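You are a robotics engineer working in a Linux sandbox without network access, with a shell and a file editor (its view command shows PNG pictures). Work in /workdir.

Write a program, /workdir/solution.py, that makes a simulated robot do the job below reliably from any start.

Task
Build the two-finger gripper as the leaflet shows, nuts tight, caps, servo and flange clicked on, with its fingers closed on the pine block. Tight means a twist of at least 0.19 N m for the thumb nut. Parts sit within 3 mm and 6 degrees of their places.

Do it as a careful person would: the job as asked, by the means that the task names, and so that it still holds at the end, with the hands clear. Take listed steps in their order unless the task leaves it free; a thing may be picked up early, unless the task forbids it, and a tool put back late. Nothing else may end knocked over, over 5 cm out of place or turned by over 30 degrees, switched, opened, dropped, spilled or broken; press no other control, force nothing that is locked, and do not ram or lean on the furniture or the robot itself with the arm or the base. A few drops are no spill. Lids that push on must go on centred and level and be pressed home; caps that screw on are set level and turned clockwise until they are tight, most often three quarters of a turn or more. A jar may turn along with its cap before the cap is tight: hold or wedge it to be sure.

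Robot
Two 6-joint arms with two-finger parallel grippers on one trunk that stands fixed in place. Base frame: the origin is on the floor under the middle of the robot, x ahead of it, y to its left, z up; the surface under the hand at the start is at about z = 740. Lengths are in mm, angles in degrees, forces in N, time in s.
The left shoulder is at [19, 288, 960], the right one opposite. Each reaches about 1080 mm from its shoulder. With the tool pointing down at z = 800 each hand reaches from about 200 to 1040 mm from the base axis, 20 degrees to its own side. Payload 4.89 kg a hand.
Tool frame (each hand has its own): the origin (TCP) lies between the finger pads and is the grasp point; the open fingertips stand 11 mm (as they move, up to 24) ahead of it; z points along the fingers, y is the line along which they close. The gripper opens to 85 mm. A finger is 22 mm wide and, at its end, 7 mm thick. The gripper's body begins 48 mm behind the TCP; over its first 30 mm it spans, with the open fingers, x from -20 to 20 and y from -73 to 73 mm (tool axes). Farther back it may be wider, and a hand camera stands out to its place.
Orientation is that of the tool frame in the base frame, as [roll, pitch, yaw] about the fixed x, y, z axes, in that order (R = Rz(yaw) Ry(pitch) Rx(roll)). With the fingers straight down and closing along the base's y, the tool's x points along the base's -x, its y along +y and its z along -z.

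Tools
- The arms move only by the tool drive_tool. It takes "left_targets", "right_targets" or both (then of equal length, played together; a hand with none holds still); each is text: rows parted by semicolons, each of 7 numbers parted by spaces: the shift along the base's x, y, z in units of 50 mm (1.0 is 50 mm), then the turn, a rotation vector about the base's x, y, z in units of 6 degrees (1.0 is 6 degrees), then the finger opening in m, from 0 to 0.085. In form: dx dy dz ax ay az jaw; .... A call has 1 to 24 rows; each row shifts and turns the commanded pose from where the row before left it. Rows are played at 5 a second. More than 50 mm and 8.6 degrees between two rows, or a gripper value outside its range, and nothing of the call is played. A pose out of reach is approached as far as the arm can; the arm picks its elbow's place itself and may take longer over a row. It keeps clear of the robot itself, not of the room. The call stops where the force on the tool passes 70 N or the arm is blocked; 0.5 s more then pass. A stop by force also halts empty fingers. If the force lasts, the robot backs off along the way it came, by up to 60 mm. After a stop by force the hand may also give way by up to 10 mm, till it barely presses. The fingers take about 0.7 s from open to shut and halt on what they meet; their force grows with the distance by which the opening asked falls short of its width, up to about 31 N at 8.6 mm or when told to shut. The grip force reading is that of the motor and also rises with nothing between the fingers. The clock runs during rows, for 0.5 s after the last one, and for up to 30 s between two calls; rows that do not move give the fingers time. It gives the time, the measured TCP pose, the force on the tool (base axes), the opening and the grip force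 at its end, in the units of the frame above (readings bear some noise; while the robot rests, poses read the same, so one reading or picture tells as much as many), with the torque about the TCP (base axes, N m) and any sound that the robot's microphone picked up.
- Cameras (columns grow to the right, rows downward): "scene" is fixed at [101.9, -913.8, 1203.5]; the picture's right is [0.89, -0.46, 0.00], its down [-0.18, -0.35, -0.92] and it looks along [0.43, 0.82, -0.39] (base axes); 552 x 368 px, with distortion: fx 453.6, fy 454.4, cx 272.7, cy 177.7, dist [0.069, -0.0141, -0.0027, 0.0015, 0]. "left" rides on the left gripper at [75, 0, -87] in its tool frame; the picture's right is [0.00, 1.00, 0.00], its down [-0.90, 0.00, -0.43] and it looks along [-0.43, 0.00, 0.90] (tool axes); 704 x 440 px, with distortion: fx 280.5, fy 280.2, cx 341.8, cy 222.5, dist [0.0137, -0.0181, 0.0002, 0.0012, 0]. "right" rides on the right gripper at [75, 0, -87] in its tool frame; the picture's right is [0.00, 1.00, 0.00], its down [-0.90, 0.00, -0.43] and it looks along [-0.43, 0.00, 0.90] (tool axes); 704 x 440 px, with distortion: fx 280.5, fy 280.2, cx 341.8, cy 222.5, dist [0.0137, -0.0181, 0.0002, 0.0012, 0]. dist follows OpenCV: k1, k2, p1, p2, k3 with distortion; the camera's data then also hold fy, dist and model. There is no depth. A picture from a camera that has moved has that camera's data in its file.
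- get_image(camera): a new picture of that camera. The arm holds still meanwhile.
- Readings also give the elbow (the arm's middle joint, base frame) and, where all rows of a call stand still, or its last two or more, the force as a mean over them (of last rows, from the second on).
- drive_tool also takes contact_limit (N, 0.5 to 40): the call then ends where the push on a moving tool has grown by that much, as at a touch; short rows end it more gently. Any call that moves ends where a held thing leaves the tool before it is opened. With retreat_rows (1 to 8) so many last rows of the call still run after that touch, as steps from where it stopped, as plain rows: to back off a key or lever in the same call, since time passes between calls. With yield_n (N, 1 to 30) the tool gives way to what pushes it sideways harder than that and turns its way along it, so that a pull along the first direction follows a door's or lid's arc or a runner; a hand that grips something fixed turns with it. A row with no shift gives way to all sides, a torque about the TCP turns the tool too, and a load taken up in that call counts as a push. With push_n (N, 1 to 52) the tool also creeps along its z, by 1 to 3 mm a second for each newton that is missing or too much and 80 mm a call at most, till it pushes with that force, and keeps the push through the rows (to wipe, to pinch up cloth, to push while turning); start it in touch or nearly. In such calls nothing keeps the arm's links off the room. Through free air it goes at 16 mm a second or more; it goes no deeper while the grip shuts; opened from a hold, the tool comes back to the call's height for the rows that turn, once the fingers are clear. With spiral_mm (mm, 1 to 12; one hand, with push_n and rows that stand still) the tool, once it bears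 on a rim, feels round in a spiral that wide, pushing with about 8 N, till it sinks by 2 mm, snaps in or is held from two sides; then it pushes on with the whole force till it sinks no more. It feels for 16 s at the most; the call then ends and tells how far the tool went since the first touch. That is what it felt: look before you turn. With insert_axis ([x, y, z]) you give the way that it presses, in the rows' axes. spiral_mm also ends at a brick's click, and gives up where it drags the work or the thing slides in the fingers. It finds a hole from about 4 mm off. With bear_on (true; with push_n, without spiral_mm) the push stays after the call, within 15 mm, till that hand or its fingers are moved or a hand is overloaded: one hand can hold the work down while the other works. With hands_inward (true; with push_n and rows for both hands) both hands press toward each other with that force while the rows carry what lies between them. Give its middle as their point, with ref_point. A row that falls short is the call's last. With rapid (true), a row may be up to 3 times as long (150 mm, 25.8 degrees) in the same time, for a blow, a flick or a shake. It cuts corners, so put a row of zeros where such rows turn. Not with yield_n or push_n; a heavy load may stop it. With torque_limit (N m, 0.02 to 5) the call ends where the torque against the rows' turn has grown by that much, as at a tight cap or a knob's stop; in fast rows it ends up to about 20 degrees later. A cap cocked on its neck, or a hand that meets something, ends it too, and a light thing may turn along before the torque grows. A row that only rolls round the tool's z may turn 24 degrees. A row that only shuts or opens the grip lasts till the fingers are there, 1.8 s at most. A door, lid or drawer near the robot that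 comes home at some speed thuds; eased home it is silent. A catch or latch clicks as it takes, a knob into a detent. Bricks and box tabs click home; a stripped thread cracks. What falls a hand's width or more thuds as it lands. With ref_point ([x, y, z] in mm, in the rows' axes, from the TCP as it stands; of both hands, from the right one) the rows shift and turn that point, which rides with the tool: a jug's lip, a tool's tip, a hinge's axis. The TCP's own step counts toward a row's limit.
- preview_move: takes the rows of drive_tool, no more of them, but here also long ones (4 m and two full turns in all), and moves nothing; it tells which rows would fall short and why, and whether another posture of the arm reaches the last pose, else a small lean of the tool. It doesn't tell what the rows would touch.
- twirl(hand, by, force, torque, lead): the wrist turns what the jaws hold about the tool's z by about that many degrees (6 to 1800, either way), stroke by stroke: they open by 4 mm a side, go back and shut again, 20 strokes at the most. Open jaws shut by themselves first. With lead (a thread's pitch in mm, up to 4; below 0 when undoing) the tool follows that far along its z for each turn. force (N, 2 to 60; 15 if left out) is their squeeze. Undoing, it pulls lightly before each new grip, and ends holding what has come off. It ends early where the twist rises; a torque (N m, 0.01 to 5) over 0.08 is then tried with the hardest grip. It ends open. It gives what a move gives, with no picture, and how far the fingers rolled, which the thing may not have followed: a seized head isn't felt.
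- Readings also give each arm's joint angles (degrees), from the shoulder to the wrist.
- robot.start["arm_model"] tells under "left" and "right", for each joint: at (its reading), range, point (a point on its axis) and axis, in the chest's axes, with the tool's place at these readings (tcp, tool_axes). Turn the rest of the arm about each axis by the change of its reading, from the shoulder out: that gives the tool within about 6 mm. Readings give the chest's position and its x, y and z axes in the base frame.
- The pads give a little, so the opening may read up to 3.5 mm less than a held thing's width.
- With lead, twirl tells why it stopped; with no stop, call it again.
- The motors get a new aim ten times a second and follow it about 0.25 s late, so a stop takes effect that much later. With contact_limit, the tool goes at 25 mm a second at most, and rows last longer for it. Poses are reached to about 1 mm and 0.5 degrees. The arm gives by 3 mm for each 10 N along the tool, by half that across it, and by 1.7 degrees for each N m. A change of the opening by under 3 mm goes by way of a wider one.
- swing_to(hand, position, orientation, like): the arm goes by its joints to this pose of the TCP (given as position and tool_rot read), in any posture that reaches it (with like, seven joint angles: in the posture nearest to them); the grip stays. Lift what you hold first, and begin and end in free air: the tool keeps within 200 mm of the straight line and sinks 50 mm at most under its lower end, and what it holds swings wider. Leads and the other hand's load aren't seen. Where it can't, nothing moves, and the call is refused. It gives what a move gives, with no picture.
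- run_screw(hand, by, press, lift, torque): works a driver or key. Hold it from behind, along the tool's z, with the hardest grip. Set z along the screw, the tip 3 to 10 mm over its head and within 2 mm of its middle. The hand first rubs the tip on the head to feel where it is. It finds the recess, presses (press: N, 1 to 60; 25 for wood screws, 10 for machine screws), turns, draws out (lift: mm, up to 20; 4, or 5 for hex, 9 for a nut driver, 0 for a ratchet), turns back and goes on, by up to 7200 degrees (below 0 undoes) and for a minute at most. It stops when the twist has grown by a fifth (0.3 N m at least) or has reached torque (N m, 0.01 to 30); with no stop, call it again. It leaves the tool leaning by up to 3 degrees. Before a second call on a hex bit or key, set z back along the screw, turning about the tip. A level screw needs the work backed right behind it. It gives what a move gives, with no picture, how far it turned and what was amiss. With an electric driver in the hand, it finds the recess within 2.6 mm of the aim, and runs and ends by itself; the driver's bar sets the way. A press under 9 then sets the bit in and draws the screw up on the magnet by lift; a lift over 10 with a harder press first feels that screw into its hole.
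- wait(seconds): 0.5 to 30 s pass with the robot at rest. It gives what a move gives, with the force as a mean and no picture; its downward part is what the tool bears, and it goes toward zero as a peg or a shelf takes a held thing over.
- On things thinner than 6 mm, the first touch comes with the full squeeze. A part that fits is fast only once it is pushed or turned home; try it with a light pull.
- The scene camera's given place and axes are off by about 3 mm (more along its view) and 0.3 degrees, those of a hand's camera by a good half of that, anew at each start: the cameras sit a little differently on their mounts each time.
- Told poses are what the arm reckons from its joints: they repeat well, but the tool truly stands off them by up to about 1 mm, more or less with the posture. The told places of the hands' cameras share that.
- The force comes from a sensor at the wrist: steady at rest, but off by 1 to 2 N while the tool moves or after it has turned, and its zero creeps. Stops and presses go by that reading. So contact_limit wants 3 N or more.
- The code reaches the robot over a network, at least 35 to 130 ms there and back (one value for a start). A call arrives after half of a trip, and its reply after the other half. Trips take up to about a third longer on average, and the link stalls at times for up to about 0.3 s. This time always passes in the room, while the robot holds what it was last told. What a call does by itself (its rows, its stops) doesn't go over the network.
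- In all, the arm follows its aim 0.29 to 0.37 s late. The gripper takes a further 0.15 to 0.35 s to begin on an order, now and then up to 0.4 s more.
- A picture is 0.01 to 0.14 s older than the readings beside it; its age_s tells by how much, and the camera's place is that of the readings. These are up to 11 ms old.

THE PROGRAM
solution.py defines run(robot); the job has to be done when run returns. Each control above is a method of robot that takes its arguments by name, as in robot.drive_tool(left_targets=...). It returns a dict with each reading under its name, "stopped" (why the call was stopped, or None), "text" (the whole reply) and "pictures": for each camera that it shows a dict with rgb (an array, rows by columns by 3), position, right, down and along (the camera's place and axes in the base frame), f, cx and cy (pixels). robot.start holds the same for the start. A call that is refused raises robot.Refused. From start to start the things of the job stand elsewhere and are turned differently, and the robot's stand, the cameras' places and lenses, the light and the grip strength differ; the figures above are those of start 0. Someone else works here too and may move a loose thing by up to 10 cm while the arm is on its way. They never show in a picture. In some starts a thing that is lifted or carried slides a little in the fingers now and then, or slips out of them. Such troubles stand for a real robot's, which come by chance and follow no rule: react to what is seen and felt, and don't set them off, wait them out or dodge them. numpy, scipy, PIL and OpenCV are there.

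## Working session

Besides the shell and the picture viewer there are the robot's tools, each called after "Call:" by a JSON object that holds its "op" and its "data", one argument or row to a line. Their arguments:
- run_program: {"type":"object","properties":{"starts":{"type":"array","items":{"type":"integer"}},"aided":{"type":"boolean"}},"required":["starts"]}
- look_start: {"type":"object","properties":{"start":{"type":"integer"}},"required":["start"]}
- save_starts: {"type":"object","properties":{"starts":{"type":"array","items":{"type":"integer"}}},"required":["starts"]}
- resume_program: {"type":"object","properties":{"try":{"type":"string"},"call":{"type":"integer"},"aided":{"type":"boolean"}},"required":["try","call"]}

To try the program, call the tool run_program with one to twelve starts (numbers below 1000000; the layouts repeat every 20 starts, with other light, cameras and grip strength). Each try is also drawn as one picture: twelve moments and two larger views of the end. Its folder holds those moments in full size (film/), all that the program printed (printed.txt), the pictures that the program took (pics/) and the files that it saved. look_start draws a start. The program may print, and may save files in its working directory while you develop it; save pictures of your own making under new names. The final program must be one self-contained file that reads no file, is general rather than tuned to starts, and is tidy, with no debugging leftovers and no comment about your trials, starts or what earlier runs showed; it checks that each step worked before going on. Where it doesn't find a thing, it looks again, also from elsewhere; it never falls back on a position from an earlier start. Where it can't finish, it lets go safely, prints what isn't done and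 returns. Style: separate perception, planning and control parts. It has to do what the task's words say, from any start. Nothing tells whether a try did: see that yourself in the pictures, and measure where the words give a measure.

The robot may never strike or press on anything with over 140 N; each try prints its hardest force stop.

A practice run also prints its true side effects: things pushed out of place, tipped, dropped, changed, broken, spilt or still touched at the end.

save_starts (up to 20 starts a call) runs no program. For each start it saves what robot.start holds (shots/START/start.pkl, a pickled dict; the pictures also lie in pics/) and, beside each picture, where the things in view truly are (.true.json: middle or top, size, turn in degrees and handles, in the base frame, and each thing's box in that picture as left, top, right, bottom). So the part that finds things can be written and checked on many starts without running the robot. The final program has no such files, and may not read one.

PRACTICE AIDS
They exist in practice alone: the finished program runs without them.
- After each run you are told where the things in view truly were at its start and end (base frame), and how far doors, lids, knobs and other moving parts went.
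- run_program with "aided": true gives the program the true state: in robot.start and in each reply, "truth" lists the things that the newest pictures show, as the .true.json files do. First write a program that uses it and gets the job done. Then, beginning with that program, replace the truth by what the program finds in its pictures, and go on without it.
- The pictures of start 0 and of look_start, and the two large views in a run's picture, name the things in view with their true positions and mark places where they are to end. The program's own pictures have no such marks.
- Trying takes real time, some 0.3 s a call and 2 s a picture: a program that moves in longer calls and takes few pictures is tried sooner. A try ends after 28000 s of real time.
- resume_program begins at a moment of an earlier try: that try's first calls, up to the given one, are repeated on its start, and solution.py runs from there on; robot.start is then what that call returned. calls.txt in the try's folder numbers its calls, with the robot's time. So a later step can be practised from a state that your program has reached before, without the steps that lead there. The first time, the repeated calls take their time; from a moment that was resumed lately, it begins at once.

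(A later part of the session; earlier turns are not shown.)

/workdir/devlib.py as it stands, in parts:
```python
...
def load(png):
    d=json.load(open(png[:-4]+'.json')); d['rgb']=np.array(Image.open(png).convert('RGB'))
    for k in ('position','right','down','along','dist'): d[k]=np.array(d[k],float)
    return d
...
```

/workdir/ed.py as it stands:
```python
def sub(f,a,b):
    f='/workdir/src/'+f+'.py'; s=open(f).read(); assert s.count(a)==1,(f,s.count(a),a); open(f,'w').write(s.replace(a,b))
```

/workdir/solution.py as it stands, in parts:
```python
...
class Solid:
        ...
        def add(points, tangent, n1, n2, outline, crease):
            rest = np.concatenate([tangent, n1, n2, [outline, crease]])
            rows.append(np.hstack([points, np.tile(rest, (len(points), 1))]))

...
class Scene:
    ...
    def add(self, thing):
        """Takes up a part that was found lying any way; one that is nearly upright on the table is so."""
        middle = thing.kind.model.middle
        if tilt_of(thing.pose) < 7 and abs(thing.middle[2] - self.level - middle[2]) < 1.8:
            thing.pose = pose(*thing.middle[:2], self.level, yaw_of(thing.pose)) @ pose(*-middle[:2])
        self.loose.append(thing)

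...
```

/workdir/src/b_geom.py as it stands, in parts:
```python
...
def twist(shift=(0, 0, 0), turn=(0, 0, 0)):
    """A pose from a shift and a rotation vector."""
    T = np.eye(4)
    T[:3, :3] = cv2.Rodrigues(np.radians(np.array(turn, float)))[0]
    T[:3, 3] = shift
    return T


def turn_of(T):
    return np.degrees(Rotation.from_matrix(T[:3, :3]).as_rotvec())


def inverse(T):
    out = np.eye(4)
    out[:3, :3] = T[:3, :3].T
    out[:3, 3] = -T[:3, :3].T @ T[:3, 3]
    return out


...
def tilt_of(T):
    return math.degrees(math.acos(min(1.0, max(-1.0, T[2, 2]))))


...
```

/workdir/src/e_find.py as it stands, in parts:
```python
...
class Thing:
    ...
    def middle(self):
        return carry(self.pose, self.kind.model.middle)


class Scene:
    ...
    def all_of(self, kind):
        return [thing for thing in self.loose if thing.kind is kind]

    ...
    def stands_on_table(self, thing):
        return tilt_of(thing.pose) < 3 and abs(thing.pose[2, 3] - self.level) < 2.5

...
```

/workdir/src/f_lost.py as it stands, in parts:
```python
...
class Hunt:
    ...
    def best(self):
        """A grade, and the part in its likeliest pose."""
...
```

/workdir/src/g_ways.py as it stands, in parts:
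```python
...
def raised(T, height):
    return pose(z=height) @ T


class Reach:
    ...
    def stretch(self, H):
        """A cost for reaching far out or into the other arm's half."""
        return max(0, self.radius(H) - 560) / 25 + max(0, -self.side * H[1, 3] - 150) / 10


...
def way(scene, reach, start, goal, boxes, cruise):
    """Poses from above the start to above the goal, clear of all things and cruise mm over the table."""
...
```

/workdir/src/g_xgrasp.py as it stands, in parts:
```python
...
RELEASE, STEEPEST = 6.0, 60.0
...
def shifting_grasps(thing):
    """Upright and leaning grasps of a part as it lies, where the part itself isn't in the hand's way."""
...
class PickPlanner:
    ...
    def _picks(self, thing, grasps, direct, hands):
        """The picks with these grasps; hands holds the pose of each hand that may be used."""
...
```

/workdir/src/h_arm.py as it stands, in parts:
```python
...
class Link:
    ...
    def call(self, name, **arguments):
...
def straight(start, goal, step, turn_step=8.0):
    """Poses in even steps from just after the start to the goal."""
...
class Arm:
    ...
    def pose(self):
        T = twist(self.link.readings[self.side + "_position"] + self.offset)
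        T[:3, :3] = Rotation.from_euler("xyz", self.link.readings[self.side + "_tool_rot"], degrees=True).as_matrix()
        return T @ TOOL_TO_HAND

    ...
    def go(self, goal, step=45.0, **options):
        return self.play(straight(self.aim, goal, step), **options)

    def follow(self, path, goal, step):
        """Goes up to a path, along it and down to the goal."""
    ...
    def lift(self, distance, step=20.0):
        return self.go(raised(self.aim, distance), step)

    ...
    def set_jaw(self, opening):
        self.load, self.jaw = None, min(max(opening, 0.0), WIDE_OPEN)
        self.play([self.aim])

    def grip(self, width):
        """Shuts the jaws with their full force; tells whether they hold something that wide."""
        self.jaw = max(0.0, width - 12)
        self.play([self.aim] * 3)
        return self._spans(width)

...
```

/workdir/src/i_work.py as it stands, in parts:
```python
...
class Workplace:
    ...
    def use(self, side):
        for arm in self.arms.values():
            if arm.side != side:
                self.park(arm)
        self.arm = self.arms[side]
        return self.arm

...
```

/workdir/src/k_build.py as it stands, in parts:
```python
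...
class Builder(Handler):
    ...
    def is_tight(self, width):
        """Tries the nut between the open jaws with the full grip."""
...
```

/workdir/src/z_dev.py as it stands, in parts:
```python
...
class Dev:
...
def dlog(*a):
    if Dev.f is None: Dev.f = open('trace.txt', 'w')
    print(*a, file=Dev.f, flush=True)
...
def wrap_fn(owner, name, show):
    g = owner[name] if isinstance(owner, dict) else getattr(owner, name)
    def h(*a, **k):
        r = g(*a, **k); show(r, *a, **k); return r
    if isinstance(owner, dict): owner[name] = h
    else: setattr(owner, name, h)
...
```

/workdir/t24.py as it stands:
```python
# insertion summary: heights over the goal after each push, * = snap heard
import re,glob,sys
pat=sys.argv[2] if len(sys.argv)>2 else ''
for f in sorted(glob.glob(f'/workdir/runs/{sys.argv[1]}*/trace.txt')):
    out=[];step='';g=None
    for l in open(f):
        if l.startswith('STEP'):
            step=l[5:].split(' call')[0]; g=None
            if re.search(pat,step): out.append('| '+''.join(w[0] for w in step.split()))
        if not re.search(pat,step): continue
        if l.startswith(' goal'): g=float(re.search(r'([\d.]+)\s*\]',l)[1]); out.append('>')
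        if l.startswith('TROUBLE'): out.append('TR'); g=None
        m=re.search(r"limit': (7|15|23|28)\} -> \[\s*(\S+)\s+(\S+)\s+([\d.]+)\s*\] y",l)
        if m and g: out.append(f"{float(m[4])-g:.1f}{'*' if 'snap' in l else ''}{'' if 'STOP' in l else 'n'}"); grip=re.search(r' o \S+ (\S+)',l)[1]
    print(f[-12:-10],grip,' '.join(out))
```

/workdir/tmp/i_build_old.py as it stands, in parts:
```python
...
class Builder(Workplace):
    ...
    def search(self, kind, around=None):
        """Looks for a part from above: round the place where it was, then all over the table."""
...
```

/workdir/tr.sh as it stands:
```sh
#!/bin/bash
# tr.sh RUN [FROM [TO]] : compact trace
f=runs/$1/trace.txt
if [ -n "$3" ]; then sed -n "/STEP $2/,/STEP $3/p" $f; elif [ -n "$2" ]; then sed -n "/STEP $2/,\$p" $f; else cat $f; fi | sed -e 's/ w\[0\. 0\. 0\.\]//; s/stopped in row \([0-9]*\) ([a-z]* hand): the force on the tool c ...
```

```bash
cd /workdir && W=260 ./tr.sh 021_start43 "rear thumb nut" | sed -n '45,110p' | grep -v "bed \[\|settled" | cut -c1-250
```

```text
 pick right [332.99 23.02 748.82] yaw 146 tilt 0 cost 0.7 gap 6 pinch [0. 0. 4.] -90 
 207 t420.2 r n4 d[ -0.66 -0.29 -25. ] j37.7 -> [332.2 23.9 798.1] y146.4 F [-2.0, -1.1, -0.1] o 38.0 0.1 
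 208 t421.1 r n1 d[ 0.63 -0.7 0. ] w[ 0.09 -0.44 -0.17] j37.7 -> [332.1 22.9 798. ] y146.4 F [-1.3, -1.1, -0.6] o 38.0 0.2 
 209 t422.0 r n1 d[0.53 0.07 0. ] w[ 0.05 -0.03 -0.13] j37.7 -> [333.1 23.1 798.2] y146.0 F [-1.7, -1.6, -0.6] o 38.0 0.0 
 210 t424.1 r n7 d[ 0. 0. -30.05] j37.7 {'cl': 5.0} -> [333.2 23.5 768.3] y146.1 F [0.1, 0.2, 0.0] o 38.0 0.0 
 211 t425.9 r n3 d[0. 0. 0.] j13.7 -> [333.2 23.5 768.2] y146.1 F [0.0, 0.4, -0.2] o 25.5 20.6 
 212 LOOK 55 ['take', 'do', 'build', 'stepwise']
 held [-0.11 0.06 0. -0. -0.13 -0. ] 0.69
 213 t427.2 r n2 d[ 0. 0. 14.] j13.7 {'cl': 14} -> [333.2 23.3 781.9] y146.1 F [0.7, 0.0, -1.6] o 25.5 21.0 
 214 t432.0 r n18 d[162.14 49.83 49.64] w[ -0.19 0.18 -115.97] j13.7 -> [495.3 72.7 831.9] y30.2 F [0.5, 1.5, -0.1] o 25.1 20.7 
 215 t433.3 r n3 d[ 0. 0. -12.] j13.7 {'cl': 12} -> [495. 72.8 819.5] y30.2 F [0.9, -0.5, -0.1] o 25.1 21.1 
 216 LOOK 56 ['line_up', 'h', 'mount', 'do']
 held [-0.36 0.06 -0.05 -0.01 0.02 -0. ] 0.69
 followed [ 0.01 0.07 -0.51 -0. -0.15 0. ] 0.70
 goal [495.05 72.91 803.73] 30.03 tilt 0.05
 217 t434.5 r n1 d[-0.19 -0.02 -4.67] w[-0.06 0.1 0.01] j13.7 -> [495.2 72.7 815.3] y30.2 F [0.7, 0.1, 0.0] o 25.1 20.6 
 218 t436.0 r n8 d[ 0. 0. -15.57] j13.7 {'cl': 7} -> [495. 72.7 810.7] y30.2 F [-0.3, -0.6, 0.0] o 25.1 20.7 STOP r5 
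 219 t502.0 r twirl {'by': 1800, 'force': 15, 'torque': 0.3, 'lead': 1.25} -> [494.8 72.4 806.5] y-109.7 F [1.1, 1.9, 0.3] o 38.4 0.1 fingers rolled: 1040.0 | strokes: 7
 220 t566.6 r twirl {'by': 1800, 'force': 15, 'torque': 0.3, 'lead': 1.25} -> [494.6 72.4 803.5] y-109.7 F [1.8, 1.8, 0.3] o 37.6 0.1 fingers rolled: 900.0 | strokes: 6
 221 t604.1 r twirl {'by': 1800, 'force': 15, 'torque': 0.3, 'lead': 1.25} -> [494.7 72.6 802.8] y60.9 F [-0.4, -0.8, -0.7] o 36.9 0.0 STOP fingers rolled: 238.0 | strokes: 4 | stopped: the twist at the wrist rose to the torque asked for
 222 t605.8 r n3 d[0. 0. 0.] j13.7 -> [494.7 72.6 802.8] y61.1 F [-0.5, -1.7, -0.5] o 24.3 21.0 
 223 t611.1 r n21 d[0. 0. 0.] w[ 0.15 0.27 -20. ] j13.7 {'torque_limit': 0.3} -> [495.1 72.9 802.7] y41.5 F [0.5, 0.4, 0.2] o 25.8 21.1 
 224 t612.9 r n1 d[0. 0. 0.] j31.7 -> [495.1 72.9 802.7] y41.0 F [0.3, 0.0, 0.4] o 31.9 0.0 
 225 t688.7 r twirl {'by': 1800, 'force': 15, 'torque': 0.3, 'lead': 1.25} -> [496. 72.5 802. ] y-3.9 F [1.1, 1.2, 0.4] o 39.9 0.1 fingers rolled: 524.0 | strokes: 9
 226 t689.6 r n1 d[0. 0. 2.3] j39.9 -> [495.8 72.3 804.3] y-3.9 F [0.6, 0.6, 0.3] o 39.9 0.1 
 227 t705.3 r twirl {'by': 1800, 'force': 15, 'torque': 0.3, 'lead': 1.25} -> [495.1 72.3 804.6] y12.8 F [0.6, 1.0, 0.1] o 39.9 0.1 STOP fingers rolled: 40.0 | strokes: 2 | stopped: the twist at the wrist rose to the torque asked for
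 228 t707.0 r n3 d[0. 0. 0.] j13.7 -> [495.1 72.3 804.6] y12.9 F [2.0, 1.9, 0.3] o 24.3 21.1 
 229 t712.3 r n21 d[0. 0. 0.] w[ 0.05 0.12 -20. ] j13.7 {'torque_limit': 0.3} -> [494.8 72.3 804.4] y-6.6 F [-0.4, -0.1, 0.8] o 25.8 20.6 
 230 t713.6 r n1 d[0. 0. 0.] j31.7 -> [494.8 72.3 804.4] y-7.1 F [0.6, 0.5, -0.1] o 31.9 0.1 
 231 t774.6 r twirl {'by': 1800, 'force': 15, 'torque': 0.3, 'lead': 1.25} -> [493.6 72.6 804.1] y-124.8 F [1.5, 2.1, 0.6] o 39.9 0.1 fingers rolled: 471.0 | strokes: 8
 232 t775.5 r n1 d[ 0. 0. 20.] j39.9 -> [493.8 72.3 824.2] y-124.8 F [1.2, 1.8, 0.2] o 39.9 0.0 
 233 t781.1 r n24 d[ 1.45 0.31 34.63] w[ 0.02 0.03 154.83] j85.0 -> [496.3 72.7 858.9] y29.8 F [-1.1, 0.2, -0.9] o 85.1 0.0 
 234 LOOK 57 ['look_from', 'mount', 'do', 'build']
 mounted rear thumb nut [-81.39 -0.47 35.2 ] -150.00 was [-82.1 0. 35.2] -150.00 0.81
TROUBLE 234 the thumb nut doesn't sit right
 235 t782.1 r n1 d[ 0.01 0.01 20. ] j85.0 -> [496. 72.5 878.4] y29.8 F [-0.4, -0.2, -0.6] o 85.1 0.2 
 236 t783.1 r n1 d[0. 0. 0.] j85.0 -> [496. 72.5 878.3] y29.8 F [-0.4, -0.4, -0.9] o 85.1 0.0 
 237 t785.2 r n7 d[ 9.93 -0.06 61.09] w[ 0.02 -0.05 -30.03] j85.0 -> [506.9 72.3 939.5] y-0.1 F [0.1, 0.0, -1.1] o 85.1 0.0 
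 238 LOOK 58 ['look_from', 'look_down', 'look_round', 'hunt']
 239 t788.9 r n14 d[-11.79 14.89 -80. ] w[ 0. 0. -83.17] j85.0 -> [495.3 87.7 859.5] y-83.1 F [0.8, 0.5, 0.4] o 85.1 0.1 
 240 LOOK 59 ['look_from', 'look_round', 'hunt', 'find']
 241 t793.5 r n19 d[-10.22 -23.89 0. ] w[ 0. 0. 120.] j85.0 -> [483.5 63.8 859.8] y36.7 F [-0.4, -0.4, -0.7] o 85.1 0.1 
 242 LOOK 60 ['look_from', 'look_round', 'hunt', 'find']
 243 t798.1 r n19 d[25.8 3.09 0. ] w[ 0. 0. 120.] j85.0 -> [510.5 66.7 859.7] y156.7 F [-2.0, -1.9, -0.7] o 85.1 0.1 
 244 LOOK 61 ['look_from', 'look_round', 'hunt', 'find']
 pick left [495.41 72.74 783.18] yaw -12 tilt 2 cost 29.2 gap 6 pinch [ 0.31 -0.2 4.51] 147 RELAY
 245 t817.7 r n24 d[ -70.93 -544.07 1.16] w[ 0. 0. -152.44] j85.0 -> [ 438.8 -478.4 860.7] y4.1 F [0.2, 0.5, 0.0] o 85.1 0.1 
 246 t820.6 r n11 d[ -27.76 -212.9 178.84] w[ 0. 0. -59.65] j85.0 -> [ 410.4 -691. 1039.3] y-55.2 F [0.6, 1.6, -0.2] o 85.1 0.0 
 247 t825.5 l n19 d[ 84.73 -619.44 -181.84] w[ 1.51 0.6 -66.85] j85.0 -> [491.7 68. 855.5] y-11.7 F [-1.1, -7.1, 2.6] o 84.7 0.0 
 248 t827.1 l n4 d[3.03 2.24 1.48] w[ 0.41 -0.08 0.12] j85.0 -> [494.4 70.1 856.6] y-11.7 F [-2.2, -8.2, 3.3] o 84.7 0.1 
 249 LOOK 62 ['look_from', 'approach', 'do', 'build']
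 pick left [495.41 72.74 783.18] yaw -12 tilt 2 cost 25.9 gap 6 pinch [ 0.31 -0.2 4.51] 147 RELAY
 250 t830.7 l n4 d[ 0.15 0.74 -24.99] j37.7 -> [495. 70.8 832.2] y-11.7 F [-1.9, -7.2, 3.6] o 38.0 0.1 
 251 t832.8 l n7 d[ 0.18 0.89 -30.2 ] j37.7 {'cl': 5.0} -> [494.7 71.5 801.9] y-11.7 F [0.2, -0.2, -0.4] o 38.0 0.0 
 252 t834.5 l n3 d[0. 0. 0.] j13.7 -> [494.7 71.7 801.9] y-11.7 F [0.7, 0.9, 0.1] o 25.8 20.6 
 253 LOOK 63 ['take', 'do', 'build', 'stepwise']
```

```bash
cd /workdir && W=200 ./tr.sh 021_start40 "front red cap" | grep -v "^ [0-9]* t\|bed \[\|settled" | head -24; for f in runs/021_*; do echo $f $(grep TROUBLE $f/trace.txt | grep -v "didn't get\|couldn't be taken" | cut -d' ' -f3- | tr '\n' ';'); done; python t24.py 021 pad
```

```text
STEP front red cap call 327 real 1181 cpu 56
 pick left [361.75 192.59 746.97] yaw -15 tilt 0 cost 3.8 gap 6 pinch [0. 0. 3.] -15 
 329 LOOK 75 ['look_from', 'approach', 'do', 'build']
 pick left [361.53 192.29 746.97] yaw -15 tilt 0 cost 3.0 gap 6 pinch [0. 0. 3.] -15 
 333 LOOK 76 ['take', 'do', 'build', 'stepwise']
 held [ 0.53 -0.01 0.01 -0.01 0.1 -0. ] 0.77
TROUBLE 335 the pivot cap has slipped
 339 LOOK 77 ['look_from', 'look_down', 'look_round', 'hunt']
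 341 LOOK 78 ['look_from', 'look_round', 'hunt', 'find']
 343 LOOK 79 ['look_from', 'look_round', 'hunt', 'find']
 345 LOOK 80 ['look_from', 'look_round', 'hunt', 'find']
 347 LOOK 81 ['look_from', 'look_at_links', 'straighten_links', 'do']
 swing red gear link 4 -42.1 -> -41.9
 349 LOOK 82 ['look_from', 'look_at_links', 'straighten_links', 'do']
 swing blue gear link 3 40.6 -> 42.4
 pick left [381.34 26.52 748.26] yaw -161 tilt 12 cost 44.1 gap 6 pinch [0. 0. 7.5] -1 RELAY
 351 LOOK 83 ['look_from', 'approach', 'do', 'build']
 pick left [381.63 26.54 748.26] yaw -160 tilt 12 cost 43.0 gap 6 pinch [0. 0. 7.5] -1 RELAY
 355 LOOK 84 ['take', 'do', 'build', 'stepwise']
 held [ 0.28 0.02 0.01 -0. -0.1 -0. ] 0.66
 rest (array([357.9 , 28.85, 742.39]), 18)
TROUBLE 357 the pivot cap has slipped
 362 LOOK 85 ['look_from', 'look_down', 'look_round', 'hunt']
 364 LOOK 86 ['look_from', 'look_round', 'hunt', 'find']
runs/021_start40 the flange was put down;the pivot cap has slipped;the pivot cap has slipped;
runs/021_start41 the plain link has slipped;the thumb nut has slipped;the red pad doesn't go home;the finger pad was put down;
runs/021_start42
runs/021_start43 the plain link was put down;the thumb nut has slipped;the thumb nut doesn't sit right;the thumb nut has slipped;the thumb nut has slipped;the thumb nut has slipped;the thumb nut has slipped;the thumb nut has slipped;the thumb nut has slipped;the thumb nut has slipped;
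runs/021_start44
runs/021_start45
runs/021_start46
runs/021_start47 the pivot cap has slipped;
runs/021_start48
runs/021_start49
runs/021_start50 the plain link has slipped;the gear cover has slipped;the gear cover was put down;the blue finger has slipped;the blue finger was put down;
runs/021_start54 the red gear link was put down;the plain link has slipped;the plain link was put down;the flange has slipped;the pivot cap was put down;the finger pad was put down;Traceback (most recent call last):
  File "/workdir/t24.py", line 15, in <module>
    print(f[-12:-10],grip,' '.join(out))
                     ^^^^
NameError: name 'grip' is not defined
```

```bash
cd /workdir && grep -l preview *.py runs/*/solution.py | head; grep -h -A6 "preview_move" runs/008_start10/solution.py | head -30; python - <<'EOF'
import pickle
r=pickle.load(open('/workdir/runs/008_start10/reach.pkl','rb'))
print(type(r),len(r))
import itertools
seen=set()
for x in (r if isinstance(r,list) else r.items()):
    s=str(x); key=''.join(c for c in s if c.isalpha())[-90:]
    if key not in seen and len(seen)<8: seen.add(key); print(s[:500])
EOF
```

```text
runs/007_start0/solution.py
runs/007_start1/solution.py
runs/007_start2/solution.py
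runs/007_start3/solution.py
runs/007_start4/solution.py
runs/007_start5/solution.py
runs/007_start6/solution.py
runs/007_start7/solution.py
runs/007_start8/solution.py
runs/007_start9/solution.py
        r=robot.preview_move(**{h+'_targets':'%f %f %f 0 0 %f 0.04; 0 0 -2 0 0 0 0.04'%(d[0],d[1],d[2]+2,y/6)}); return r['text']
    import random
    random.seed(int(robot.start['left_position'][0]*10))
    out=[]
    for k in range(70):
        h=random.choice(['left','right']); s=1 if h=='left' else -1
        p=[random.uniform(270,400),s*random.uniform(100,650),765] if k<45 else [random.uniform(270,800),-s*random.uniform(150,600),765]
<class 'list'> 70
('left', [332.71266500612984, 603.5733389714283, 765], -35.254008621153886, 'every row is in reach')
('right', [368.0196237016572, -178.4507693598673, 765], -42.494576088650746, 'every row is in reach')
('right', [285.91754134716234, -390.35226002846133, 765], 97.1103397154375, "right hand would fall short: row 2 (row 2: the arm would meet the robot's body; short by 83.0 mm and 0.0 degrees; another posture of the arm reaches the last pose)")
('right', [317.44537101015885, -419.9390321114712, 765], -31.048406152918943, "right hand would fall short: row 2 (row 2: the arm would meet the robot's body; short by 48.0 mm and 0.0 degrees; no clear posture reaches the last pose from here; it does with the tool turned by [-13.0, 8.0, 0.0] degrees about the base axes)")
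('right', [369.1825958118153, 581.7609994749314, 765], 88.36588108269521, 'right hand would fall short: row 1, 2 (row 1: joint 3 at its end (1 is at the shoulder); short by 171.0 mm and 13.0 degrees; no clear posture reaches the last pose from here)')
```

```bash
cd /workdir && grep -h -B1 -A1 "torque_limit" runs/021_start43/trace.txt | sed -e 's/  */ /g' | cut -c1-220 | head -8; echo; grep -h "torque_limit" runs/02[01]*/trace.txt | sed -e 's/  */ /g' | sed -E 's/.*(y[-0-9.]+) F \[[^]]*\] (M \[[^]]*\]) o ([0-9.]+) ([0-9.]+) (STOP stopped in row [0-9]+)?.*/\4 \3 \2 \5/' | sort -n | head -30
```

```text
 222 t605.8 r n3 d[0. 0. 0.] w[0. 0. 0.] j13.7 -> [494.7 72.6 802.8] y61.1 F [-0.5, -1.7, -0.5] M [0.29, 0.02, 0.08] o 24.3 21.0 
 223 t611.1 r n21 d[0. 0. 0.] w[ 0.15 0.27 -20. ] j13.7 {'torque_limit': 0.3} -> [495.1 72.9 802.7] y41.5 F [0.5, 0.4, 0.2] M [-0.06, 0.01, 0.19] o 25.8 21.1 
 224 t612.9 r n1 d[0. 0. 0.] w[0. 0. 0.] j31.7 -> [495.1 72.9 802.7] y41.0 F [0.3, 0.0, 0.4] M [-0.01, 0.04, 0.01] o 31.9 0.0 
--
 228 t707.0 r n3 d[0. 0. 0.] w[0. 0. 0.] j13.7 -> [495.1 72.3 804.6] y12.9 F [2.0, 1.9, 0.3] M [-0.21, 0.09, 0.14] o 24.3 21.1 
 229 t712.3 r n21 d[0. 0. 0.] w[ 0.05 0.12 -20. ] j13.7 {'torque_limit': 0.3} -> [494.8 72.3 804.4] y-6.6 F [-0.4, -0.1, 0.8] M [-0.11, 0.05, 0.18] o 25.8 20.6 
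 230 t713.6 r n1 d[0. 0. 0.] w[0. 0. 0.] j31.7 -> [494.8 72.3 804.4] y-7.1 F [0.6, 0.5, -0.1] M [-0.09, 0.07, 0.02] o 31.9 0.1 

20.6 25.8 M [-0.11, 0.05, 0.18] 
21.1 25.8 M [-0.06, 0.01, 0.19] 
21.4 24.4 M [0.07, -0.02, -0.03] STOP stopped in row 3
22.1 24.4 M [-0.01, 0.08, -0.08] STOP stopped in row 3
22.3 24.5 M [0.02, 0.07, 0.02] STOP stopped in row 4
22.5 23.9 M [-0.03, 0.03, -0.09] STOP stopped in row 3
22.7 24.5 M [-0.03, 0.04, -0.05] STOP stopped in row 3
23.1 24.4 M [0.02, 0.01, -0.1] STOP stopped in row 3
23.3 24.3 M [-0.02, -0.05, -0.12] STOP stopped in row 3
23.9 24.0 M [-0.01, -0.02, -0.12] STOP stopped in row 3
24.5 24.4 M [0.11, 0.02, -0.12] STOP stopped in row 3
24.8 24.4 M [0.01, 0.0, -0.14] STOP stopped in row 3
27.4 24.1 M [0.03, 0.03, -0.14] STOP stopped in row 3
27.5 24.0 M [0.0, 0.05, -0.09] STOP stopped in row 3
27.5 24.4 M [0.1, 0.0, -0.04] STOP stopped in row 3
27.7 24.5 M [-0.02, -0.03, -0.08] STOP stopped in row 4
28.4 24.4 M [-0.07, 0.01, -0.02] STOP stopped in row 4
29.0 24.0 M [0.0, 0.03, -0.11] STOP stopped in row 3
30.3 24.0 M [0.23, -0.16, -0.12] STOP stopped in row 3
30.5 24.0 M [0.04, 0.05, -0.21] STOP stopped in row 3
31.4 24.0 M [0.05, -0.07, -0.22] STOP stopped in row 4
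31.6 24.0 M [0.03, -0.04, -0.19] STOP stopped in row 4
33.5 24.0 M [0.11, -0.02, -0.16] STOP stopped in row 4
34.2 24.0 M [0.0, 0.15, -0.16] STOP stopped in row 3
34.7 23.9 M [0.19, 0.01, -0.19] STOP stopped in row 3
34.8 24.1 M [-0.35, -0.05, -0.1] STOP stopped in row 4
34.9 23.9 M [0.2, 0.03, -0.23] STOP stopped in row 3
35.1 24.1 M [0.18, -0.21, -0.2] STOP stopped in row 4
35.6 24.0 M [-0.06, -0.05, -0.29] STOP stopped in row 4
35.7 24.0 M [0.07, -0.04, -0.32] STOP stopped in row 4
```

```bash
cd /workdir && for f in runs/019_* runs/02[01]*; do grep -h "out of reach" $f/trace.txt | sed -e 's/  */ /g' | sed -E 's/^ ([0-9]+) t[0-9.]+ ([lr]) (n[0-9]+) .*-> (\[[^]]*\]) (y[-0-9.]+) .*\(row ([0-9]+): (.*)/\1 \2 \3 \4 \5 row \6 \7/' | awk -v f=$f 'NR<=2{print f, $0}' | cut -c1-190; done; sed -i 's/    out=\[\];step/    grip=0;out=[];step/' t24.py; python t24.py 021 pad; python t26.py 021 | grep -A4 "^41"
```

```text
runs/020_start31 431 l n11 [ 316.9 -245.9 822.8] y18.4 row 8 the arm would meet the other arm; short by 13.0 mm and 1.0 degrees)
runs/020_start31 432 l n4 [ 317.7 -245.7 823. ] y18.5 row 2 the arm would meet the other arm; short by 37.0 mm and 3.0 degrees)
runs/021_start40 381 l n14 [339.3 31.8 781.6] y178.6 row 14 the arm would meet the robot's body; short by 4.0 mm and 0.0 degrees)
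runs/021_start40 382 l n4 [339.3 31.8 781.6] y178.6 row 4 the arm would meet the robot's body; short by 3.0 mm and 0.0 degrees)
runs/021_start50 381 l n2 [ 492.8 -278. 782.6] y-90.9 row 2 the arm would meet the other arm; short by 13.0 mm and 0.0 degrees)
runs/021_start50 382 l n3 [ 492.7 -278. 784.4] y-90.9 row 1 the arm would meet the other arm; short by 26.0 mm and 0.0 degrees)
40 0 
41 24.2 | rp > 19.8 19.1 > 19.5 18.6 TR TR > 18.8 -0.6 | bp > -0.2n
42 23.7 | rp > -0.8 | bp > -0.4
43 0 
44 28.2 | rp > 19.8 19.5 > 19.3 -0.6n | bp > -0.5
45 31.5 | rp > -0.1 | bp > 0.1
46 23.4 | rp > -0.2n | bp > 19.0 -0.8n
47 35.2 | rp > 19.6 -0.2n | bp > -0.7
48 34.6 | rp > 0.1 | bp > 19.2 -0.4n
49 33.7 | rp > 0.0 | bp > -0.1
50 0 
54 40.8 | rp > 19.6 -0.4n | bp TR > -0.9
41 red pad: 
    blade 139.0 -46.5 yaw 0.40 (was 139.0 -46.0 0.70) s0.80 0.40 > 19.8 19.1 
    blade 139.6 -45.5 yaw 0.94 (was 139.0 -46.5 0.40) s0.78 0.36 > 19.5 18.6 
    blade 140.0 -44.6 yaw 0.57 (was 140.2 -46.2 -0.06) s0.75 1.18 > 18.8 -0.6 
    PAD 140.46 -44.79 -179.69 
41 blue pad: 
    blade 140.3 47.9 yaw 1.10 (was 140.2 46.0 -0.12) s0.76 1.01 > -0.2 
    PAD 140.38 47.24 1.13 
42 red pad: 
    blade 139.7 -46.2 yaw 0.19 (was 139.3 -46.4 -0.30) s0.78 0.08 > -0.8 
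```

```bash
cd /workdir && cat > t29.py <<'EOF'
# pad insertions: hand's offset from the goal (along, across the blade; bed frame) after settle and at each stop
import re,glob,sys,math
import numpy as np
for f in sorted(glob.glob(f'/workdir/runs/{sys.argv[1]}*/trace.txt')):
    step='';g=None;last=None
    for l in open(f):
        if l.startswith('STEP'):
            step=l[5:].split(' call')[0]; g=None
        if 'pad' not in step: continue
        if l.startswith(' followed'): fo=np.array(re.search(r'\[(.*)\]',l)[1].split(),float)
        if l.startswith(' held') and not g: he=np.array(re.search(r'\[(.*)\]',l)[1].split(),float)
        if l.startswith(' goal'):
            m=re.search(r'\[\s*(\S+)\s+(\S+)\s+(\S+)\s*\] (\S+) tilt (\S+)',l); g=[float(x) for x in m.groups()]
            print(f"\n{f[-12:-10]} {step[:4]} yaw{g[3]:5.0f} tilt {g[4]:.1f} fo x{fo[0]:+.1f} z{fo[2]:+.1f} p{fo[4]:+.1f}",end=' | ')
        if l.startswith('TROUBLE'): g=None
        m=re.search(r"-> \[\s*(\S+)\s+(\S+)\s+([\d.]+)\s*\] y\S+ F \[(.*?)\]",l)
        if m and g:
            d=np.array([float(m[k]) for k in (1,2,3)])-g[:3]
            s=f"({-d[1]:+.1f} {d[0]:+.1f} {d[2]:.1f})"
            if "limit': 7" in l: print(last,s,end=' ')
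            if "limit': 15" in l: print(s,end=' ')
            last=s
EOF
python t29.py 021; export OMP_NUM_THREADS=1; grep -n "LOOK.*line_up" runs/021_start41/trace.txt | tail -5 | cut -c1-40
```

```text
41 red  yaw   90 tilt 0.4 fo x+0.3 z-0.2 p+0.0 | (+0.1 +0.2 24.0) (-0.2 +0.4 19.8) (-0.2 +1.0 19.1) 
41 red  yaw   91 tilt 0.4 fo x+0.1 z-0.2 p-0.1 | (-0.2 +0.2 25.3) (-0.2 +0.4 19.5) (-0.4 +0.6 18.6) 
41 red  yaw   91 tilt 1.2 fo x+0.0 z-2.9 p-0.5 | (+0.3 -0.4 25.1) (-0.2 -0.4 18.8) (+0.3 -0.3 -0.6) 
41 blue yaw    1 tilt 1.0 fo x-0.2 z-0.0 p-0.7 | (-0.2 -0.2 25.1) (-0.0 +0.0 -0.2) 
42 red  yaw   90 tilt 0.1 fo x+0.0 z-0.3 p+0.2 | (-0.2 -0.3 25.2) (-0.2 -0.4 -0.8) 
42 blue yaw   90 tilt 0.1 fo x+0.2 z-0.2 p+0.1 | (-0.2 -0.1 24.6) (-0.8 -0.1 -0.4) 
44 red  yaw   90 tilt 0.2 fo x+0.2 z-0.2 p+0.1 | (-0.1 +0.4 25.3) (-0.0 +0.5 19.8) (-0.2 +0.6 19.5) 
44 red  yaw   91 tilt 0.3 fo x+0.2 z-0.2 p-0.1 | (+0.0 -0.1 25.1) (-0.5 +0.1 19.3) (-0.3 +0.4 -0.6) 
44 blue yaw  -90 tilt 0.4 fo x-0.1 z+0.0 p-0.2 | (+0.5 +0.3 25.1) (-0.1 -0.1 -0.5) 
45 red  yaw   90 tilt 0.5 fo x-0.1 z-0.0 p-0.2 | (+0.3 -0.3 25.4) (-0.2 +0.2 -0.1) 
45 blue yaw  -90 tilt 0.0 fo x+0.0 z-0.0 p-0.3 | (-0.2 -0.2 24.6) (+0.1 +0.2 0.1) 
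46 red  yaw  -90 tilt 0.1 fo x+0.3 z-0.1 p-0.0 | (-0.2 -0.3 24.5) (+0.1 +0.0 -0.2) 
46 blue yaw   91 tilt 0.2 fo x+0.3 z-0.2 p+0.2 | (-0.0 +0.2 24.6) (-0.1 +0.5 19.0) (-0.1 +0.4 -0.8) 
47 red  yaw  -90 tilt 0.0 fo x+0.4 z-0.2 p+0.1 | (-0.1 +0.5 25.5) (+0.3 +0.2 19.6) (+0.1 +0.0 -0.2) 
47 blue yaw   91 tilt 0.2 fo x-0.0 z-0.1 p+0.2 | (-0.2 -0.2 24.3) (-0.2 +0.6 -0.7) 
48 red  yaw  -90 tilt 0.3 fo x+0.3 z-0.2 p+0.1 | (+0.2 -0.4 24.4) (+0.2 -0.0 0.1) 
48 blue yaw   91 tilt 0.2 fo x+0.1 z-0.1 p+0.0 | (-0.1 +0.4 24.3) (-0.7 +0.2 19.2) (-0.1 +0.4 -0.4) 
49 red  yaw   91 tilt 0.5 fo x+0.1 z-0.1 p+0.2 | (+0.1 -0.8 23.8) (-0.5 -0.3 0.0) 
49 blue yaw  -89 tilt 0.7 fo x+0.0 z+0.0 p-0.3 | (-0.2 -0.2 26.0) (-0.8 -0.4 -0.1) 
54 red  yaw   91 tilt 0.1 fo x+0.1 z-0.2 p+0.1 | (-0.2 -0.0 24.9) (-0.5 +0.3 19.6) (-0.0 +0.4 -0.4) 
54 blue yaw  -89 tilt 0.4 fo x+0.2 z-2.9 p-0.2 | (-0.4 +0.4 24.3) (+0.3 +0.3 -0.9) 651:   420 LOOK 98 ['line_up', 'h', 'mou
663:   426 LOOK 99 ['line_up', 'h', 'mou
714:   459 LOOK 108 ['line_up', 'h', 'mo
750:   482 LOOK 112 ['line_up', 'h', 'mo
783:   502 LOOK 116 ['line_up', 'h', 'mo
```

```bash
cd /workdir && cat > /tmp/p.py <<'EOF'
from ed import sub
# ---- nut
sub('k_build', "1.25, 0.3, 720.0", "1.25, 0.26, 720.0")
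sub('k_build', """        tight = arm.grip(width) and not arm.play(straight(arm.aim, arm.aim @ pose(yaw=-20), 1, 1),
                                                 torque_limit=self.NUT_TORQUE)
        arm.set_jaw(width + RELEASE)
        return tight
""", """        unloaded, tight = arm.torque, False
        if arm.grip(width):
            missing = max(0.05, self.NUT_TORQUE - (arm.torque - unloaded))
            tight = not arm.play(straight(arm.aim, arm.aim @ pose(yaw=-20), 1, 1), torque_limit=missing)
        arm.set_jaw(width + RELEASE)
        return tight
""")
sub('k_build', """        start, turned = arm.pose[2, 3], 0.0
""", """        start, turned, stops = arm.pose[2, 3], 0.0, 0
""")
sub('k_build', """            turned, tight = turned + rolled, resisted and self.is_tight(width)
""", """            turned, stops = turned + rolled, stops + resisted
            tight = resisted and (self.is_tight(width) or stops > 1)
""")
sub('k_build', """        for _ in range(2):
            arm.go(raised(goal, step.lead_in + 8)""", """        for _ in range(3):
            arm.go(raised(goal, step.lead_in + 8)""")
sub('h_arm', """    @property
    def boxes(self):""", """    @property
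    def torque(self):
        \"\"\"The torque on the hand about the vertical.\"\"\"
        return float(self.link.readings[self.side + "_moment"][2])

    @property
    def boxes(self):""")
# ---- preview
sub('h_arm', """    def play(self, poses, **options):""", """    def _rows(self, chain):
        rows = [[*(b[:3, 3] - a[:3, 3]) / 50, *turn_of(b @ inverse(a)) / 6, self.jaw / 1000]
                for a, b in zip(chain, chain[1:])]
        return {self.side + "_targets": "; ".join(" ".join(f"{value:.5f}" for value in row) for row in rows)}

    def can_pass(self, poses):
        \"\"\"Whether the hand can go through these poses without the arm meeting the robot or a joint's end.\"\"\"
        return "fall short" not in self.link.call("preview_move", **self._rows([self.aim, *poses]))["text"]

    def play(self, poses, **options):""")
sub('h_arm', """            rows = [[*(b[:3, 3] - a[:3, 3]) / 50, *turn_of(b @ inverse(a)) / 6, self.jaw / 1000]
                    for a, b in zip(chain, chain[1:])]
            text = "; ".join(" ".join(f"{value:.5f}" for value in row) for row in rows)
            stopped = self.link.call("drive_tool", **{self.side + "_targets": text}, **options)["stopped"]
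""", """            stopped = self.link.call("drive_tool", **self._rows(chain), **options)["stopped"]
""")
sub('h_arm', """    def settle(self""", """    def get_free(self):
        \"\"\"Takes a hand that the robot's body or the other arm hems in toward the open table, and up.\"\"\"
        for x, y in ((60, 0), (45, 45), (0, 60), (45, -45), (0, -60), (-60, 0)):
            aside = twist((x, self.reach.side * y, 15)) @ self.aim
            if self.can_pass([aside, raised(aside, 90)]):
                self.go(aside, 5, contact_limit=8)
                self.lift(90)
                return

    def settle(self""")
sub('i_work', """    def travel(self, goal, stay_clear=False, arm=None):
        \"\"\"Takes a hand over all things to the goal; with stay_clear it stops short where they are near.\"\"\"
        arm = arm or self.arm
        step, cruise = (24, 12) if arm.load else (45, 110)
""", """    def way_to(self, goal, arm):
        return way(self.scene, arm.reach, arm.aim, goal, arm.boxes, 12 if arm.load else 110)

    def can_visit(self, side, goal):
        \"\"\"Whether a hand can come along its fingers to a pose and leave it again; it is then the one at work.\"\"\"
        arm, back = self.use(side), goal @ pose(z=65)
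        path = self.way_to(back, arm)
        return arm.can_pass(path[::1 + len(path) // 16] + [path[-1], back, goal, back, raised(back, 70)])

    def travel(self, goal, stay_clear=False, arm=None):
        \"\"\"Takes a hand over all things to the goal; with stay_clear it stops short where they are near.\"\"\"
        arm = arm or self.arm
""")
sub('i_work', """        for _ in range(2):
            if arm.follow(way(self.scene, arm.reach, arm.aim, goal, arm.boxes, cruise), goal, step):
                return
""", """        for attempt in range(3):
            if attempt == 2:
                arm.get_free()
            if arm.follow(self.way_to(goal, arm), goal, 24 if arm.load else 45):
                return
""")
sub('g_ways', '''keep off the table and these points."""''', '''keep off the table, the robot's body and these points."""''')
sub('g_ways', "return all(p[2] > level + 85 and np.linalg.norm(points - p, axis=1).min() > 80 for p in joints)",
    "return middle[0] > self.WRIST_AHEAD and all(\n            p[2] > level + 85 and np.linalg.norm(points - p, axis=1).min() > 80 for p in joints)")
sub('g_ways', "WRIST_HEIGHT, WRIST_OFFSET, WRIST_LENGTH = 242.0, 133.8, 100.0", "WRIST_HEIGHT, WRIST_OFFSET, WRIST_LENGTH, WRIST_AHEAD = 242.0, 133.8, 100.0, 170.0")
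sub('g_xgrasp', """    def best(self, things, hands):
        picks = [pick for thing in things if self.scene.stands_on_table(thing)
                 for pick in self._picks(thing, self.grasps, True, hands)]
        if min((pick.cost for pick in picks), default=math.inf) > self.detour + 8:
            picks += [pick for thing in things for pick in self._picks(thing, shifting_grasps(thing), False, hands)]
        return min((pick for pick in picks if pick.cost < math.inf), key=lambda pick: pick.cost, default=None)

    def resting_place(self, side, hand, load):
        \"\"\"A pose on the free table where this hand can leave its load so that it can be taken well.\"\"\"
""", """    def ranked(self, things, hands):
        \"\"\"The ways to take one of these things, the best first.\"\"\"
        picks = [pick for thing in things if self.scene.stands_on_table(thing)
                 for pick in self._picks(thing, self.grasps, True, hands)]
        yield from sorted((pick for pick in picks if pick.cost < self.detour + 8), key=lambda pick: pick.cost)
        picks = [pick for pick in picks if pick.cost >= self.detour + 8]
        picks += [pick for thing in things for pick in self._picks(thing, shifting_grasps(thing), False, hands)]
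        yield from sorted((pick for pick in picks if pick.cost < math.inf), key=lambda pick: pick.cost)

    def resting_places(self, side, hand, load):
        \"\"\"Poses on the free table where this hand can leave its load so that it can be taken well, the best first.\"\"\"
""")
sub('g_xgrasp', """            if rank > 2 and min((cost for cost, _ in options), default=math.inf) < self.detour + 10:
                break
""", "")
sub('g_xgrasp', """                    options.append((far / 30 + turn / 60 + tight + min(then, 500), T))
        return min(options, key=lambda option: option[0], default=(0, None))[1]
""", """                    options.append((far / 30 + turn / 60 + tight + reach.stretch(H) + min(then, 500), T))
            options.sort(key=lambda option: option[0])
            while rank > 1 and options and options[0][0] < self.detour + 10:
                yield options.pop(0)[1]
        yield from (T for _, T in options)
""")
sub('j_handle', """    def approach(self, kind, planner):""", """    def choose(self, planner, things, arms):
        \"\"\"The best pick that one of these arms can get to; None if there is none.\"\"\"
        picks = itertools.islice(planner.ranked(things, {arm.side: arm.aim for arm in arms}), self.CHOICES)
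        return next((pick for pick in picks if self.can_visit(pick.side, pick.hand)), None)

    def approach(self, kind, planner):""")
sub('j_handle', """    def __init__(self, robot):""", """    CHOICES = 150

    def __init__(self, robot):""")
sub('j_handle', "pick = planner.best(fallen or scene.all_of(kind), {side: arm.aim for side, arm in self.arms.items()})", "pick = self.choose(planner, fallen or scene.all_of(kind), self.arms.values())")
sub('j_handle', "arm, site = self.use(pick.side), pick.thing.middle", "site = pick.thing.middle")
sub('j_handle', "closer = planner.best([pick.thing], {arm.side: arm.aim})", "closer = self.choose(planner, [pick.thing], [self.arm])")
sub('j_handle', """        T = planner.resting_place(arm.side, arm.aim, load)
""", """        places = itertools.islice(planner.resting_places(arm.side, arm.aim, load), self.CHOICES)
        T = next((T for T in places if self.can_visit(arm.side, T @ inverse(load.held))), None)
""")
# ---- dev tail
sub('z_dev', """    wrap_fn(PickPlanner, 'resting_place', lambda r, *a: dlog(' rest', None if r is None else (r[:3, 3], round(tilt_of(r)))))
    wrap_fn(PickPlanner, 'best',""", """    wrap_fn(Handler, 'choose',""")
sub('z_dev', """            h = k.get('hand')""", """            if name == 'preview_move':
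                if 'fall short' in r['text']: dlog('  ', Dev.calls, 'PREVIEW', r['text'][:150], 'has readings' if 'left_position' in r else '')
                return r
            h = k.get('hand')""")
EOF
python /tmp/p.py && python make.py && cat exp3.py && cat make.py && cat runs/021_start50/calls.txt | sed -n '1,3p;340,342p'
```

```text
2594 lines

def EXPERIMENT(robot):
    rng = np.random.default_rng(int(abs(robot.start['right_position'][0] * 10 + robot.start['left_position'][1] * 1000)) % 99991 + SEED)
    orig = Arm.play; done = set()
    def play(self, poses, **o):
        b = Dev.b; load = self.load
        if load and not o and len(poses) > 4 and Dev.step not in done and sys._getframe(3).f_code.co_name == 'mount':
            done.add(Dev.step)
            ks = [k for k, T in enumerate(poses[:-1]) if (abs(carry(inverse(b.scene.bed) @ T @ load.held, load.kind.model.middle)[:2] - (40, 0)) < (190, 88)).all()]
            if ks and rng.random() < CHANCE:
                k = max(1, int(rng.choice(ks)) - 2); jaw = self.jaw
                dlog('DROP', Dev.step, carry(inverse(b.scene.bed) @ poses[min(k + 2, len(poses) - 1)] @ load.held, load.kind.model.middle))
                orig(self, poses[:k]); self.load = None; self.jaw = min(85, load.width + 7)
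                orig(self, poses[k:k + 2]); orig(self, [self.aim] * 2); orig(self, [raised(self.aim, 6)]); self.jaw = jaw; orig(self, [self.aim] * 4); self.load = load
                self._check_load(poses[:k + 5])
                return False
        return orig(self, poses, **o)
    Arm.play = play
    plain_run(robot)
SEED, CHANCE = 0, 0.4
"""make.py [final] | [stop=NAME] [from=RUN:STEP] [exp=FILE]"""
import sys,glob,pickle,base64,zlib
A=dict(a.split('=',1) if '=' in a else (a,1) for a in sys.argv[1:])
parts=[open(f).read().strip('\n') for f in sorted(glob.glob('/workdir/src/[a-y]_*.py'))]
s=parts[0]+'\n\n\n'+'\n\n\n'.join(parts[1:])+'\n'
if 'final' not in A:
    state,call='',0
    if 'from' in A:
        run,step=A['from'].split(':'); f=open(f'/workdir/runs/{run}/states.pkl','rb')
        while True:
            n,call,d=pickle.load(f)
            if n==step: break
        state=base64.b64encode(zlib.compress(pickle.dumps(d))).decode(); print('resume',run,'call',call)
    s+=f'\n\nSTATE={state!r}\nCALL0={call}\nSTOP_AT={A.get("stop")!r}\n'+open('/workdir/src/z_dev.py').read()
    if 'exp' in A: s+=open(A['exp']).read()
open('/workdir/solution.py','w').write(s); compile(s,'s','exec'); print(len(s.split('\n')),'lines')
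1 1.6 s drive_tool
2 4.0 s drive_tool
3 4.2 s get_image
340 1014.2 s get_image
341 1019.9 s drive_tool
342 1024.5 s drive_tool
```

```bash
cd /workdir && python make.py stop="red plain link"
```

```text
2594 lines
```

Call:
{"op": "run_program", "data": {
  "starts": [54]
}}

```text
start 54: the program ran to its end; ended at 358 s after 165 calls; force stops 0; side effects: none; picture: runs/022_start54/film.png
truly, at the start (base frame, mm): blue gear link middle [629.0, 376.0, 754.0], turned -133.0 degrees; plain link middle [334.0, 11.0, 754.0], turned -16.0 degrees; blue finger middle [478.0, 328.0, 756.0], turned -97.0 degrees; finger pad middle [285.0, 391.0, 752.0], turned -2.0 degrees; red gear link middle [609.0, -45.0, 754.0], turned 94.0 degrees; plain link middle [583.0, -168.0, 754.0], turned -5.0 degrees; red finger middle [567.0, -338.0, 756.0], turned -71.0 degrees; finger pad middle [356.0, -315.0, 752.0], turned -109.0 degrees; drive pinion middle [354.0, 157.0, 752.0], turned -94.0 degrees; gear cover middle [416.0, 519.0, 747.0], turned -166.0 degrees; pine block middle [496.0, -484.0, 786.0], turned 119.0 degrees; pivot cap middle [333.0, 431.0, 748.0], turned 169.0 degrees; pivot cap middle [387.0, -68.0, 748.0], turned -38.0 degrees; thumb nut middle [349.0, 297.0, 749.0], turned 162.0 degrees; pivot cap middle [333.0, -49.0, 748.0], turned -135.0 degrees; pivot cap middle [401.0, -200.0, 748.0], turned -102.0 degrees
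truly, at the end (base frame, mm): blue gear link middle [531.0, 76.0, 770.0], turned -48.0 degrees; plain link middle [334.0, 11.0, 754.0], turned -16.0 degrees; blue finger middle [478.0, 328.0, 756.0], turned -97.0 degrees; finger pad middle [285.0, 391.0, 752.0], turned -2.0 degrees; red gear link middle [459.0, 76.0, 770.0], turned -132.0 degrees; plain link middle [583.0, -168.0, 754.0], turned -5.0 degrees; red finger middle [567.0, -338.0, 756.0], turned -71.0 degrees; finger pad middle [356.0, -315.0, 752.0], turned -109.0 degrees; drive pinion middle [354.0, 157.0, 752.0], turned -94.0 degrees; gear cover middle [416.0, 519.0, 747.0], turned -166.0 degrees; pine block middle [496.0, -484.0, 786.0], turned 119.0 degrees; pivot cap middle [333.0, 431.0, 748.0], turned 169.0 degrees; pivot cap middle [387.0, -68.0, 748.0], turned -38.0 degrees; thumb nut middle [349.0, 297.0, 749.0], turned 162.0 degrees; pivot cap middle [333.0, -49.0, 748.0], turned -135.0 degrees; pivot cap middle [401.0, -200.0, 748.0], turned -102.0 degrees
calls 165 step red plain link real 460
```

```bash
cd /workdir && grep -E "PREVIEW|pick|TROUBLE|STEP|hunt" runs/022_start54/trace.txt | cut -c1-210; echo; sed -n '/STEP red gear/,/STEP red plain/p' runs/021_start54/trace.txt | grep -E "pick|TROUBLE|STEP|hunt" | cut -c1-150; grep -c preview runs/022_start54/calls.txt; tail -2 runs/022_start54/calls.txt
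```

```text
STEP red gear link call 48 real 133 cpu 14
 pick right [608.83 -44.49 753.57] yaw 154 tilt 0 cost 38.9 gap 6 pinch [55.  0. 12.] 60 RELAY
 pick right [608.66 -45.18 753.57] yaw 154 tilt 0 cost 38.0 gap 6 pinch [55.  0. 12.] 60 RELAY
TROUBLE 64 the red gear link was put down
   67 LOOK 18 ['look_from', 'look_down', 'look_round', 'hunt']
   69 LOOK 19 ['look_from', 'look_round', 'hunt', 'find']
   71 LOOK 20 ['look_from', 'look_round', 'hunt', 'find']
   73 LOOK 21 ['look_from', 'look_round', 'hunt', 'find']
 hunt red gear link site [ 690.43 -450.44] -> [ 690.27 -449.98  753.92] bed [540.02 195.56  14.61] tilt 1 low -0.0 grade 0.86
 pick right [ 690.27 -449.98  753.57] yaw 30 tilt 0 cost 9.0 gap 6 pinch [39.   0.   1.5] 180 
 pick right [ 690.8  -449.94  753.57] yaw 30 tilt 0 cost 6.1 gap 6 pinch [39.   0.   1.5] 180 
STEP blue gear link call 93 real 275 cpu 36
 pick left [629.22 376.21 753.57] yaw -133 tilt 0 cost 5.4 gap 6 pinch [39.   0.   1.5] 0 
 pick left [629.32 376.18 753.57] yaw -133 tilt 0 cost 1.1 gap 6 pinch [39.   0.   1.5] 0 
TROUBLE 105 the blue gear link has shifted in the jaws
TROUBLE 110 the blue gear link was put down
   113 LOOK 28 ['look_from', 'look_down', 'look_round', 'hunt']
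   115 LOOK 29 ['look_from', 'look_round', 'hunt', 'find']
   117 LOOK 30 ['look_from', 'look_round', 'hunt', 'find']
   119 LOOK 31 ['look_from', 'look_round', 'hunt', 'find']
 hunt blue gear link site [599.9  359.12] -> [628.42 384.6  753.59] bed [-294.52  133.1    14.28] tilt 1 low -0.3 grade 0.83
 pick left [628.42 384.6  753.57] yaw -124 tilt 0 cost 5.0 gap 6 pinch [39.   0.   1.5] 0 
 pick left [628.1  384.48 753.57] yaw -124 tilt 0 cost 1.1 gap 6 pinch [39.   0.   1.5] 0 
TROUBLE 133 the blue gear link has slipped
   137 LOOK 35 ['look_from', 'look_down', 'look_round', 'hunt']
   139 LOOK 36 ['look_from', 'look_round', 'hunt', 'find']
   141 LOOK 37 ['look_from', 'look_round', 'hunt', 'find']
   143 LOOK 38 ['look_from', 'look_round', 'hunt', 'find']
 hunt blue gear link site [630.91 293.64] -> [632.26 323.39 753.93] bed [-233.31  136.98   14.61] tilt 1 low -0.0 grade 0.84
 pick left [632.26 323.39 753.57] yaw -100 tilt 0 cost 5.1 gap 6 pinch [39.   0.   1.5] 0 
 pick left [632.27 323.09 753.57] yaw -100 tilt 0 cost 1.9 gap 6 pinch [39.   0.   1.5] 0 

STEP red gear link call 48 real 151 cpu 15
 pick right [608.76 -44.44 753.47] yaw 155 tilt 0 cost 38.9 gap 6 pinch [55.  0. 12.] 60 RELAY
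 pick right [608.74 -45.24 753.47] yaw 154 tilt 0 cost 38.0 gap 6 pinch [55.  0. 12.] 60 RELAY
TROUBLE 62 the red gear link was put down
   65 LOOK 18 ['look_from', 'look_down', 'look_round', 'hunt']
   67 LOOK 19 ['look_from', 'look_round', 'hunt', 'find']
   69 LOOK 20 ['look_from', 'look_round', 'hunt', 'find']
   71 LOOK 21 ['look_from', 'look_round', 'hunt', 'find']
 hunt red gear link site [ 690.39 -449.51] -> [ 690.33 -449.52  753.51] bed [539.81 195.29  14.29] tilt 1 low -0.3 grade 0.87
 pick right [ 690.33 -449.52  753.47] yaw 150 tilt 0 cost 12.4 gap 6 pinch [39.   0.   1.5] 180 
 pick right [ 689.97 -449.27  753.47] yaw 150 tilt 0 cost 7.5 gap 6 pinch [39.   0.   1.5] 180 
STEP blue gear link call 93 real 289 cpu 33
 pick left [629.58 376.3  753.47] yaw -133 tilt 0 cost 5.4 gap 6 pinch [39.   0.   1.5] 0 
 pick left [629.39 376.29 753.47] yaw -133 tilt 0 cost 1.1 gap 6 pinch [39.   0.   1.5] 0 
STEP red plain link call 113 real 337 cpu 35
12
164 357.9 s drive_tool
165 358.0 s get_image
```

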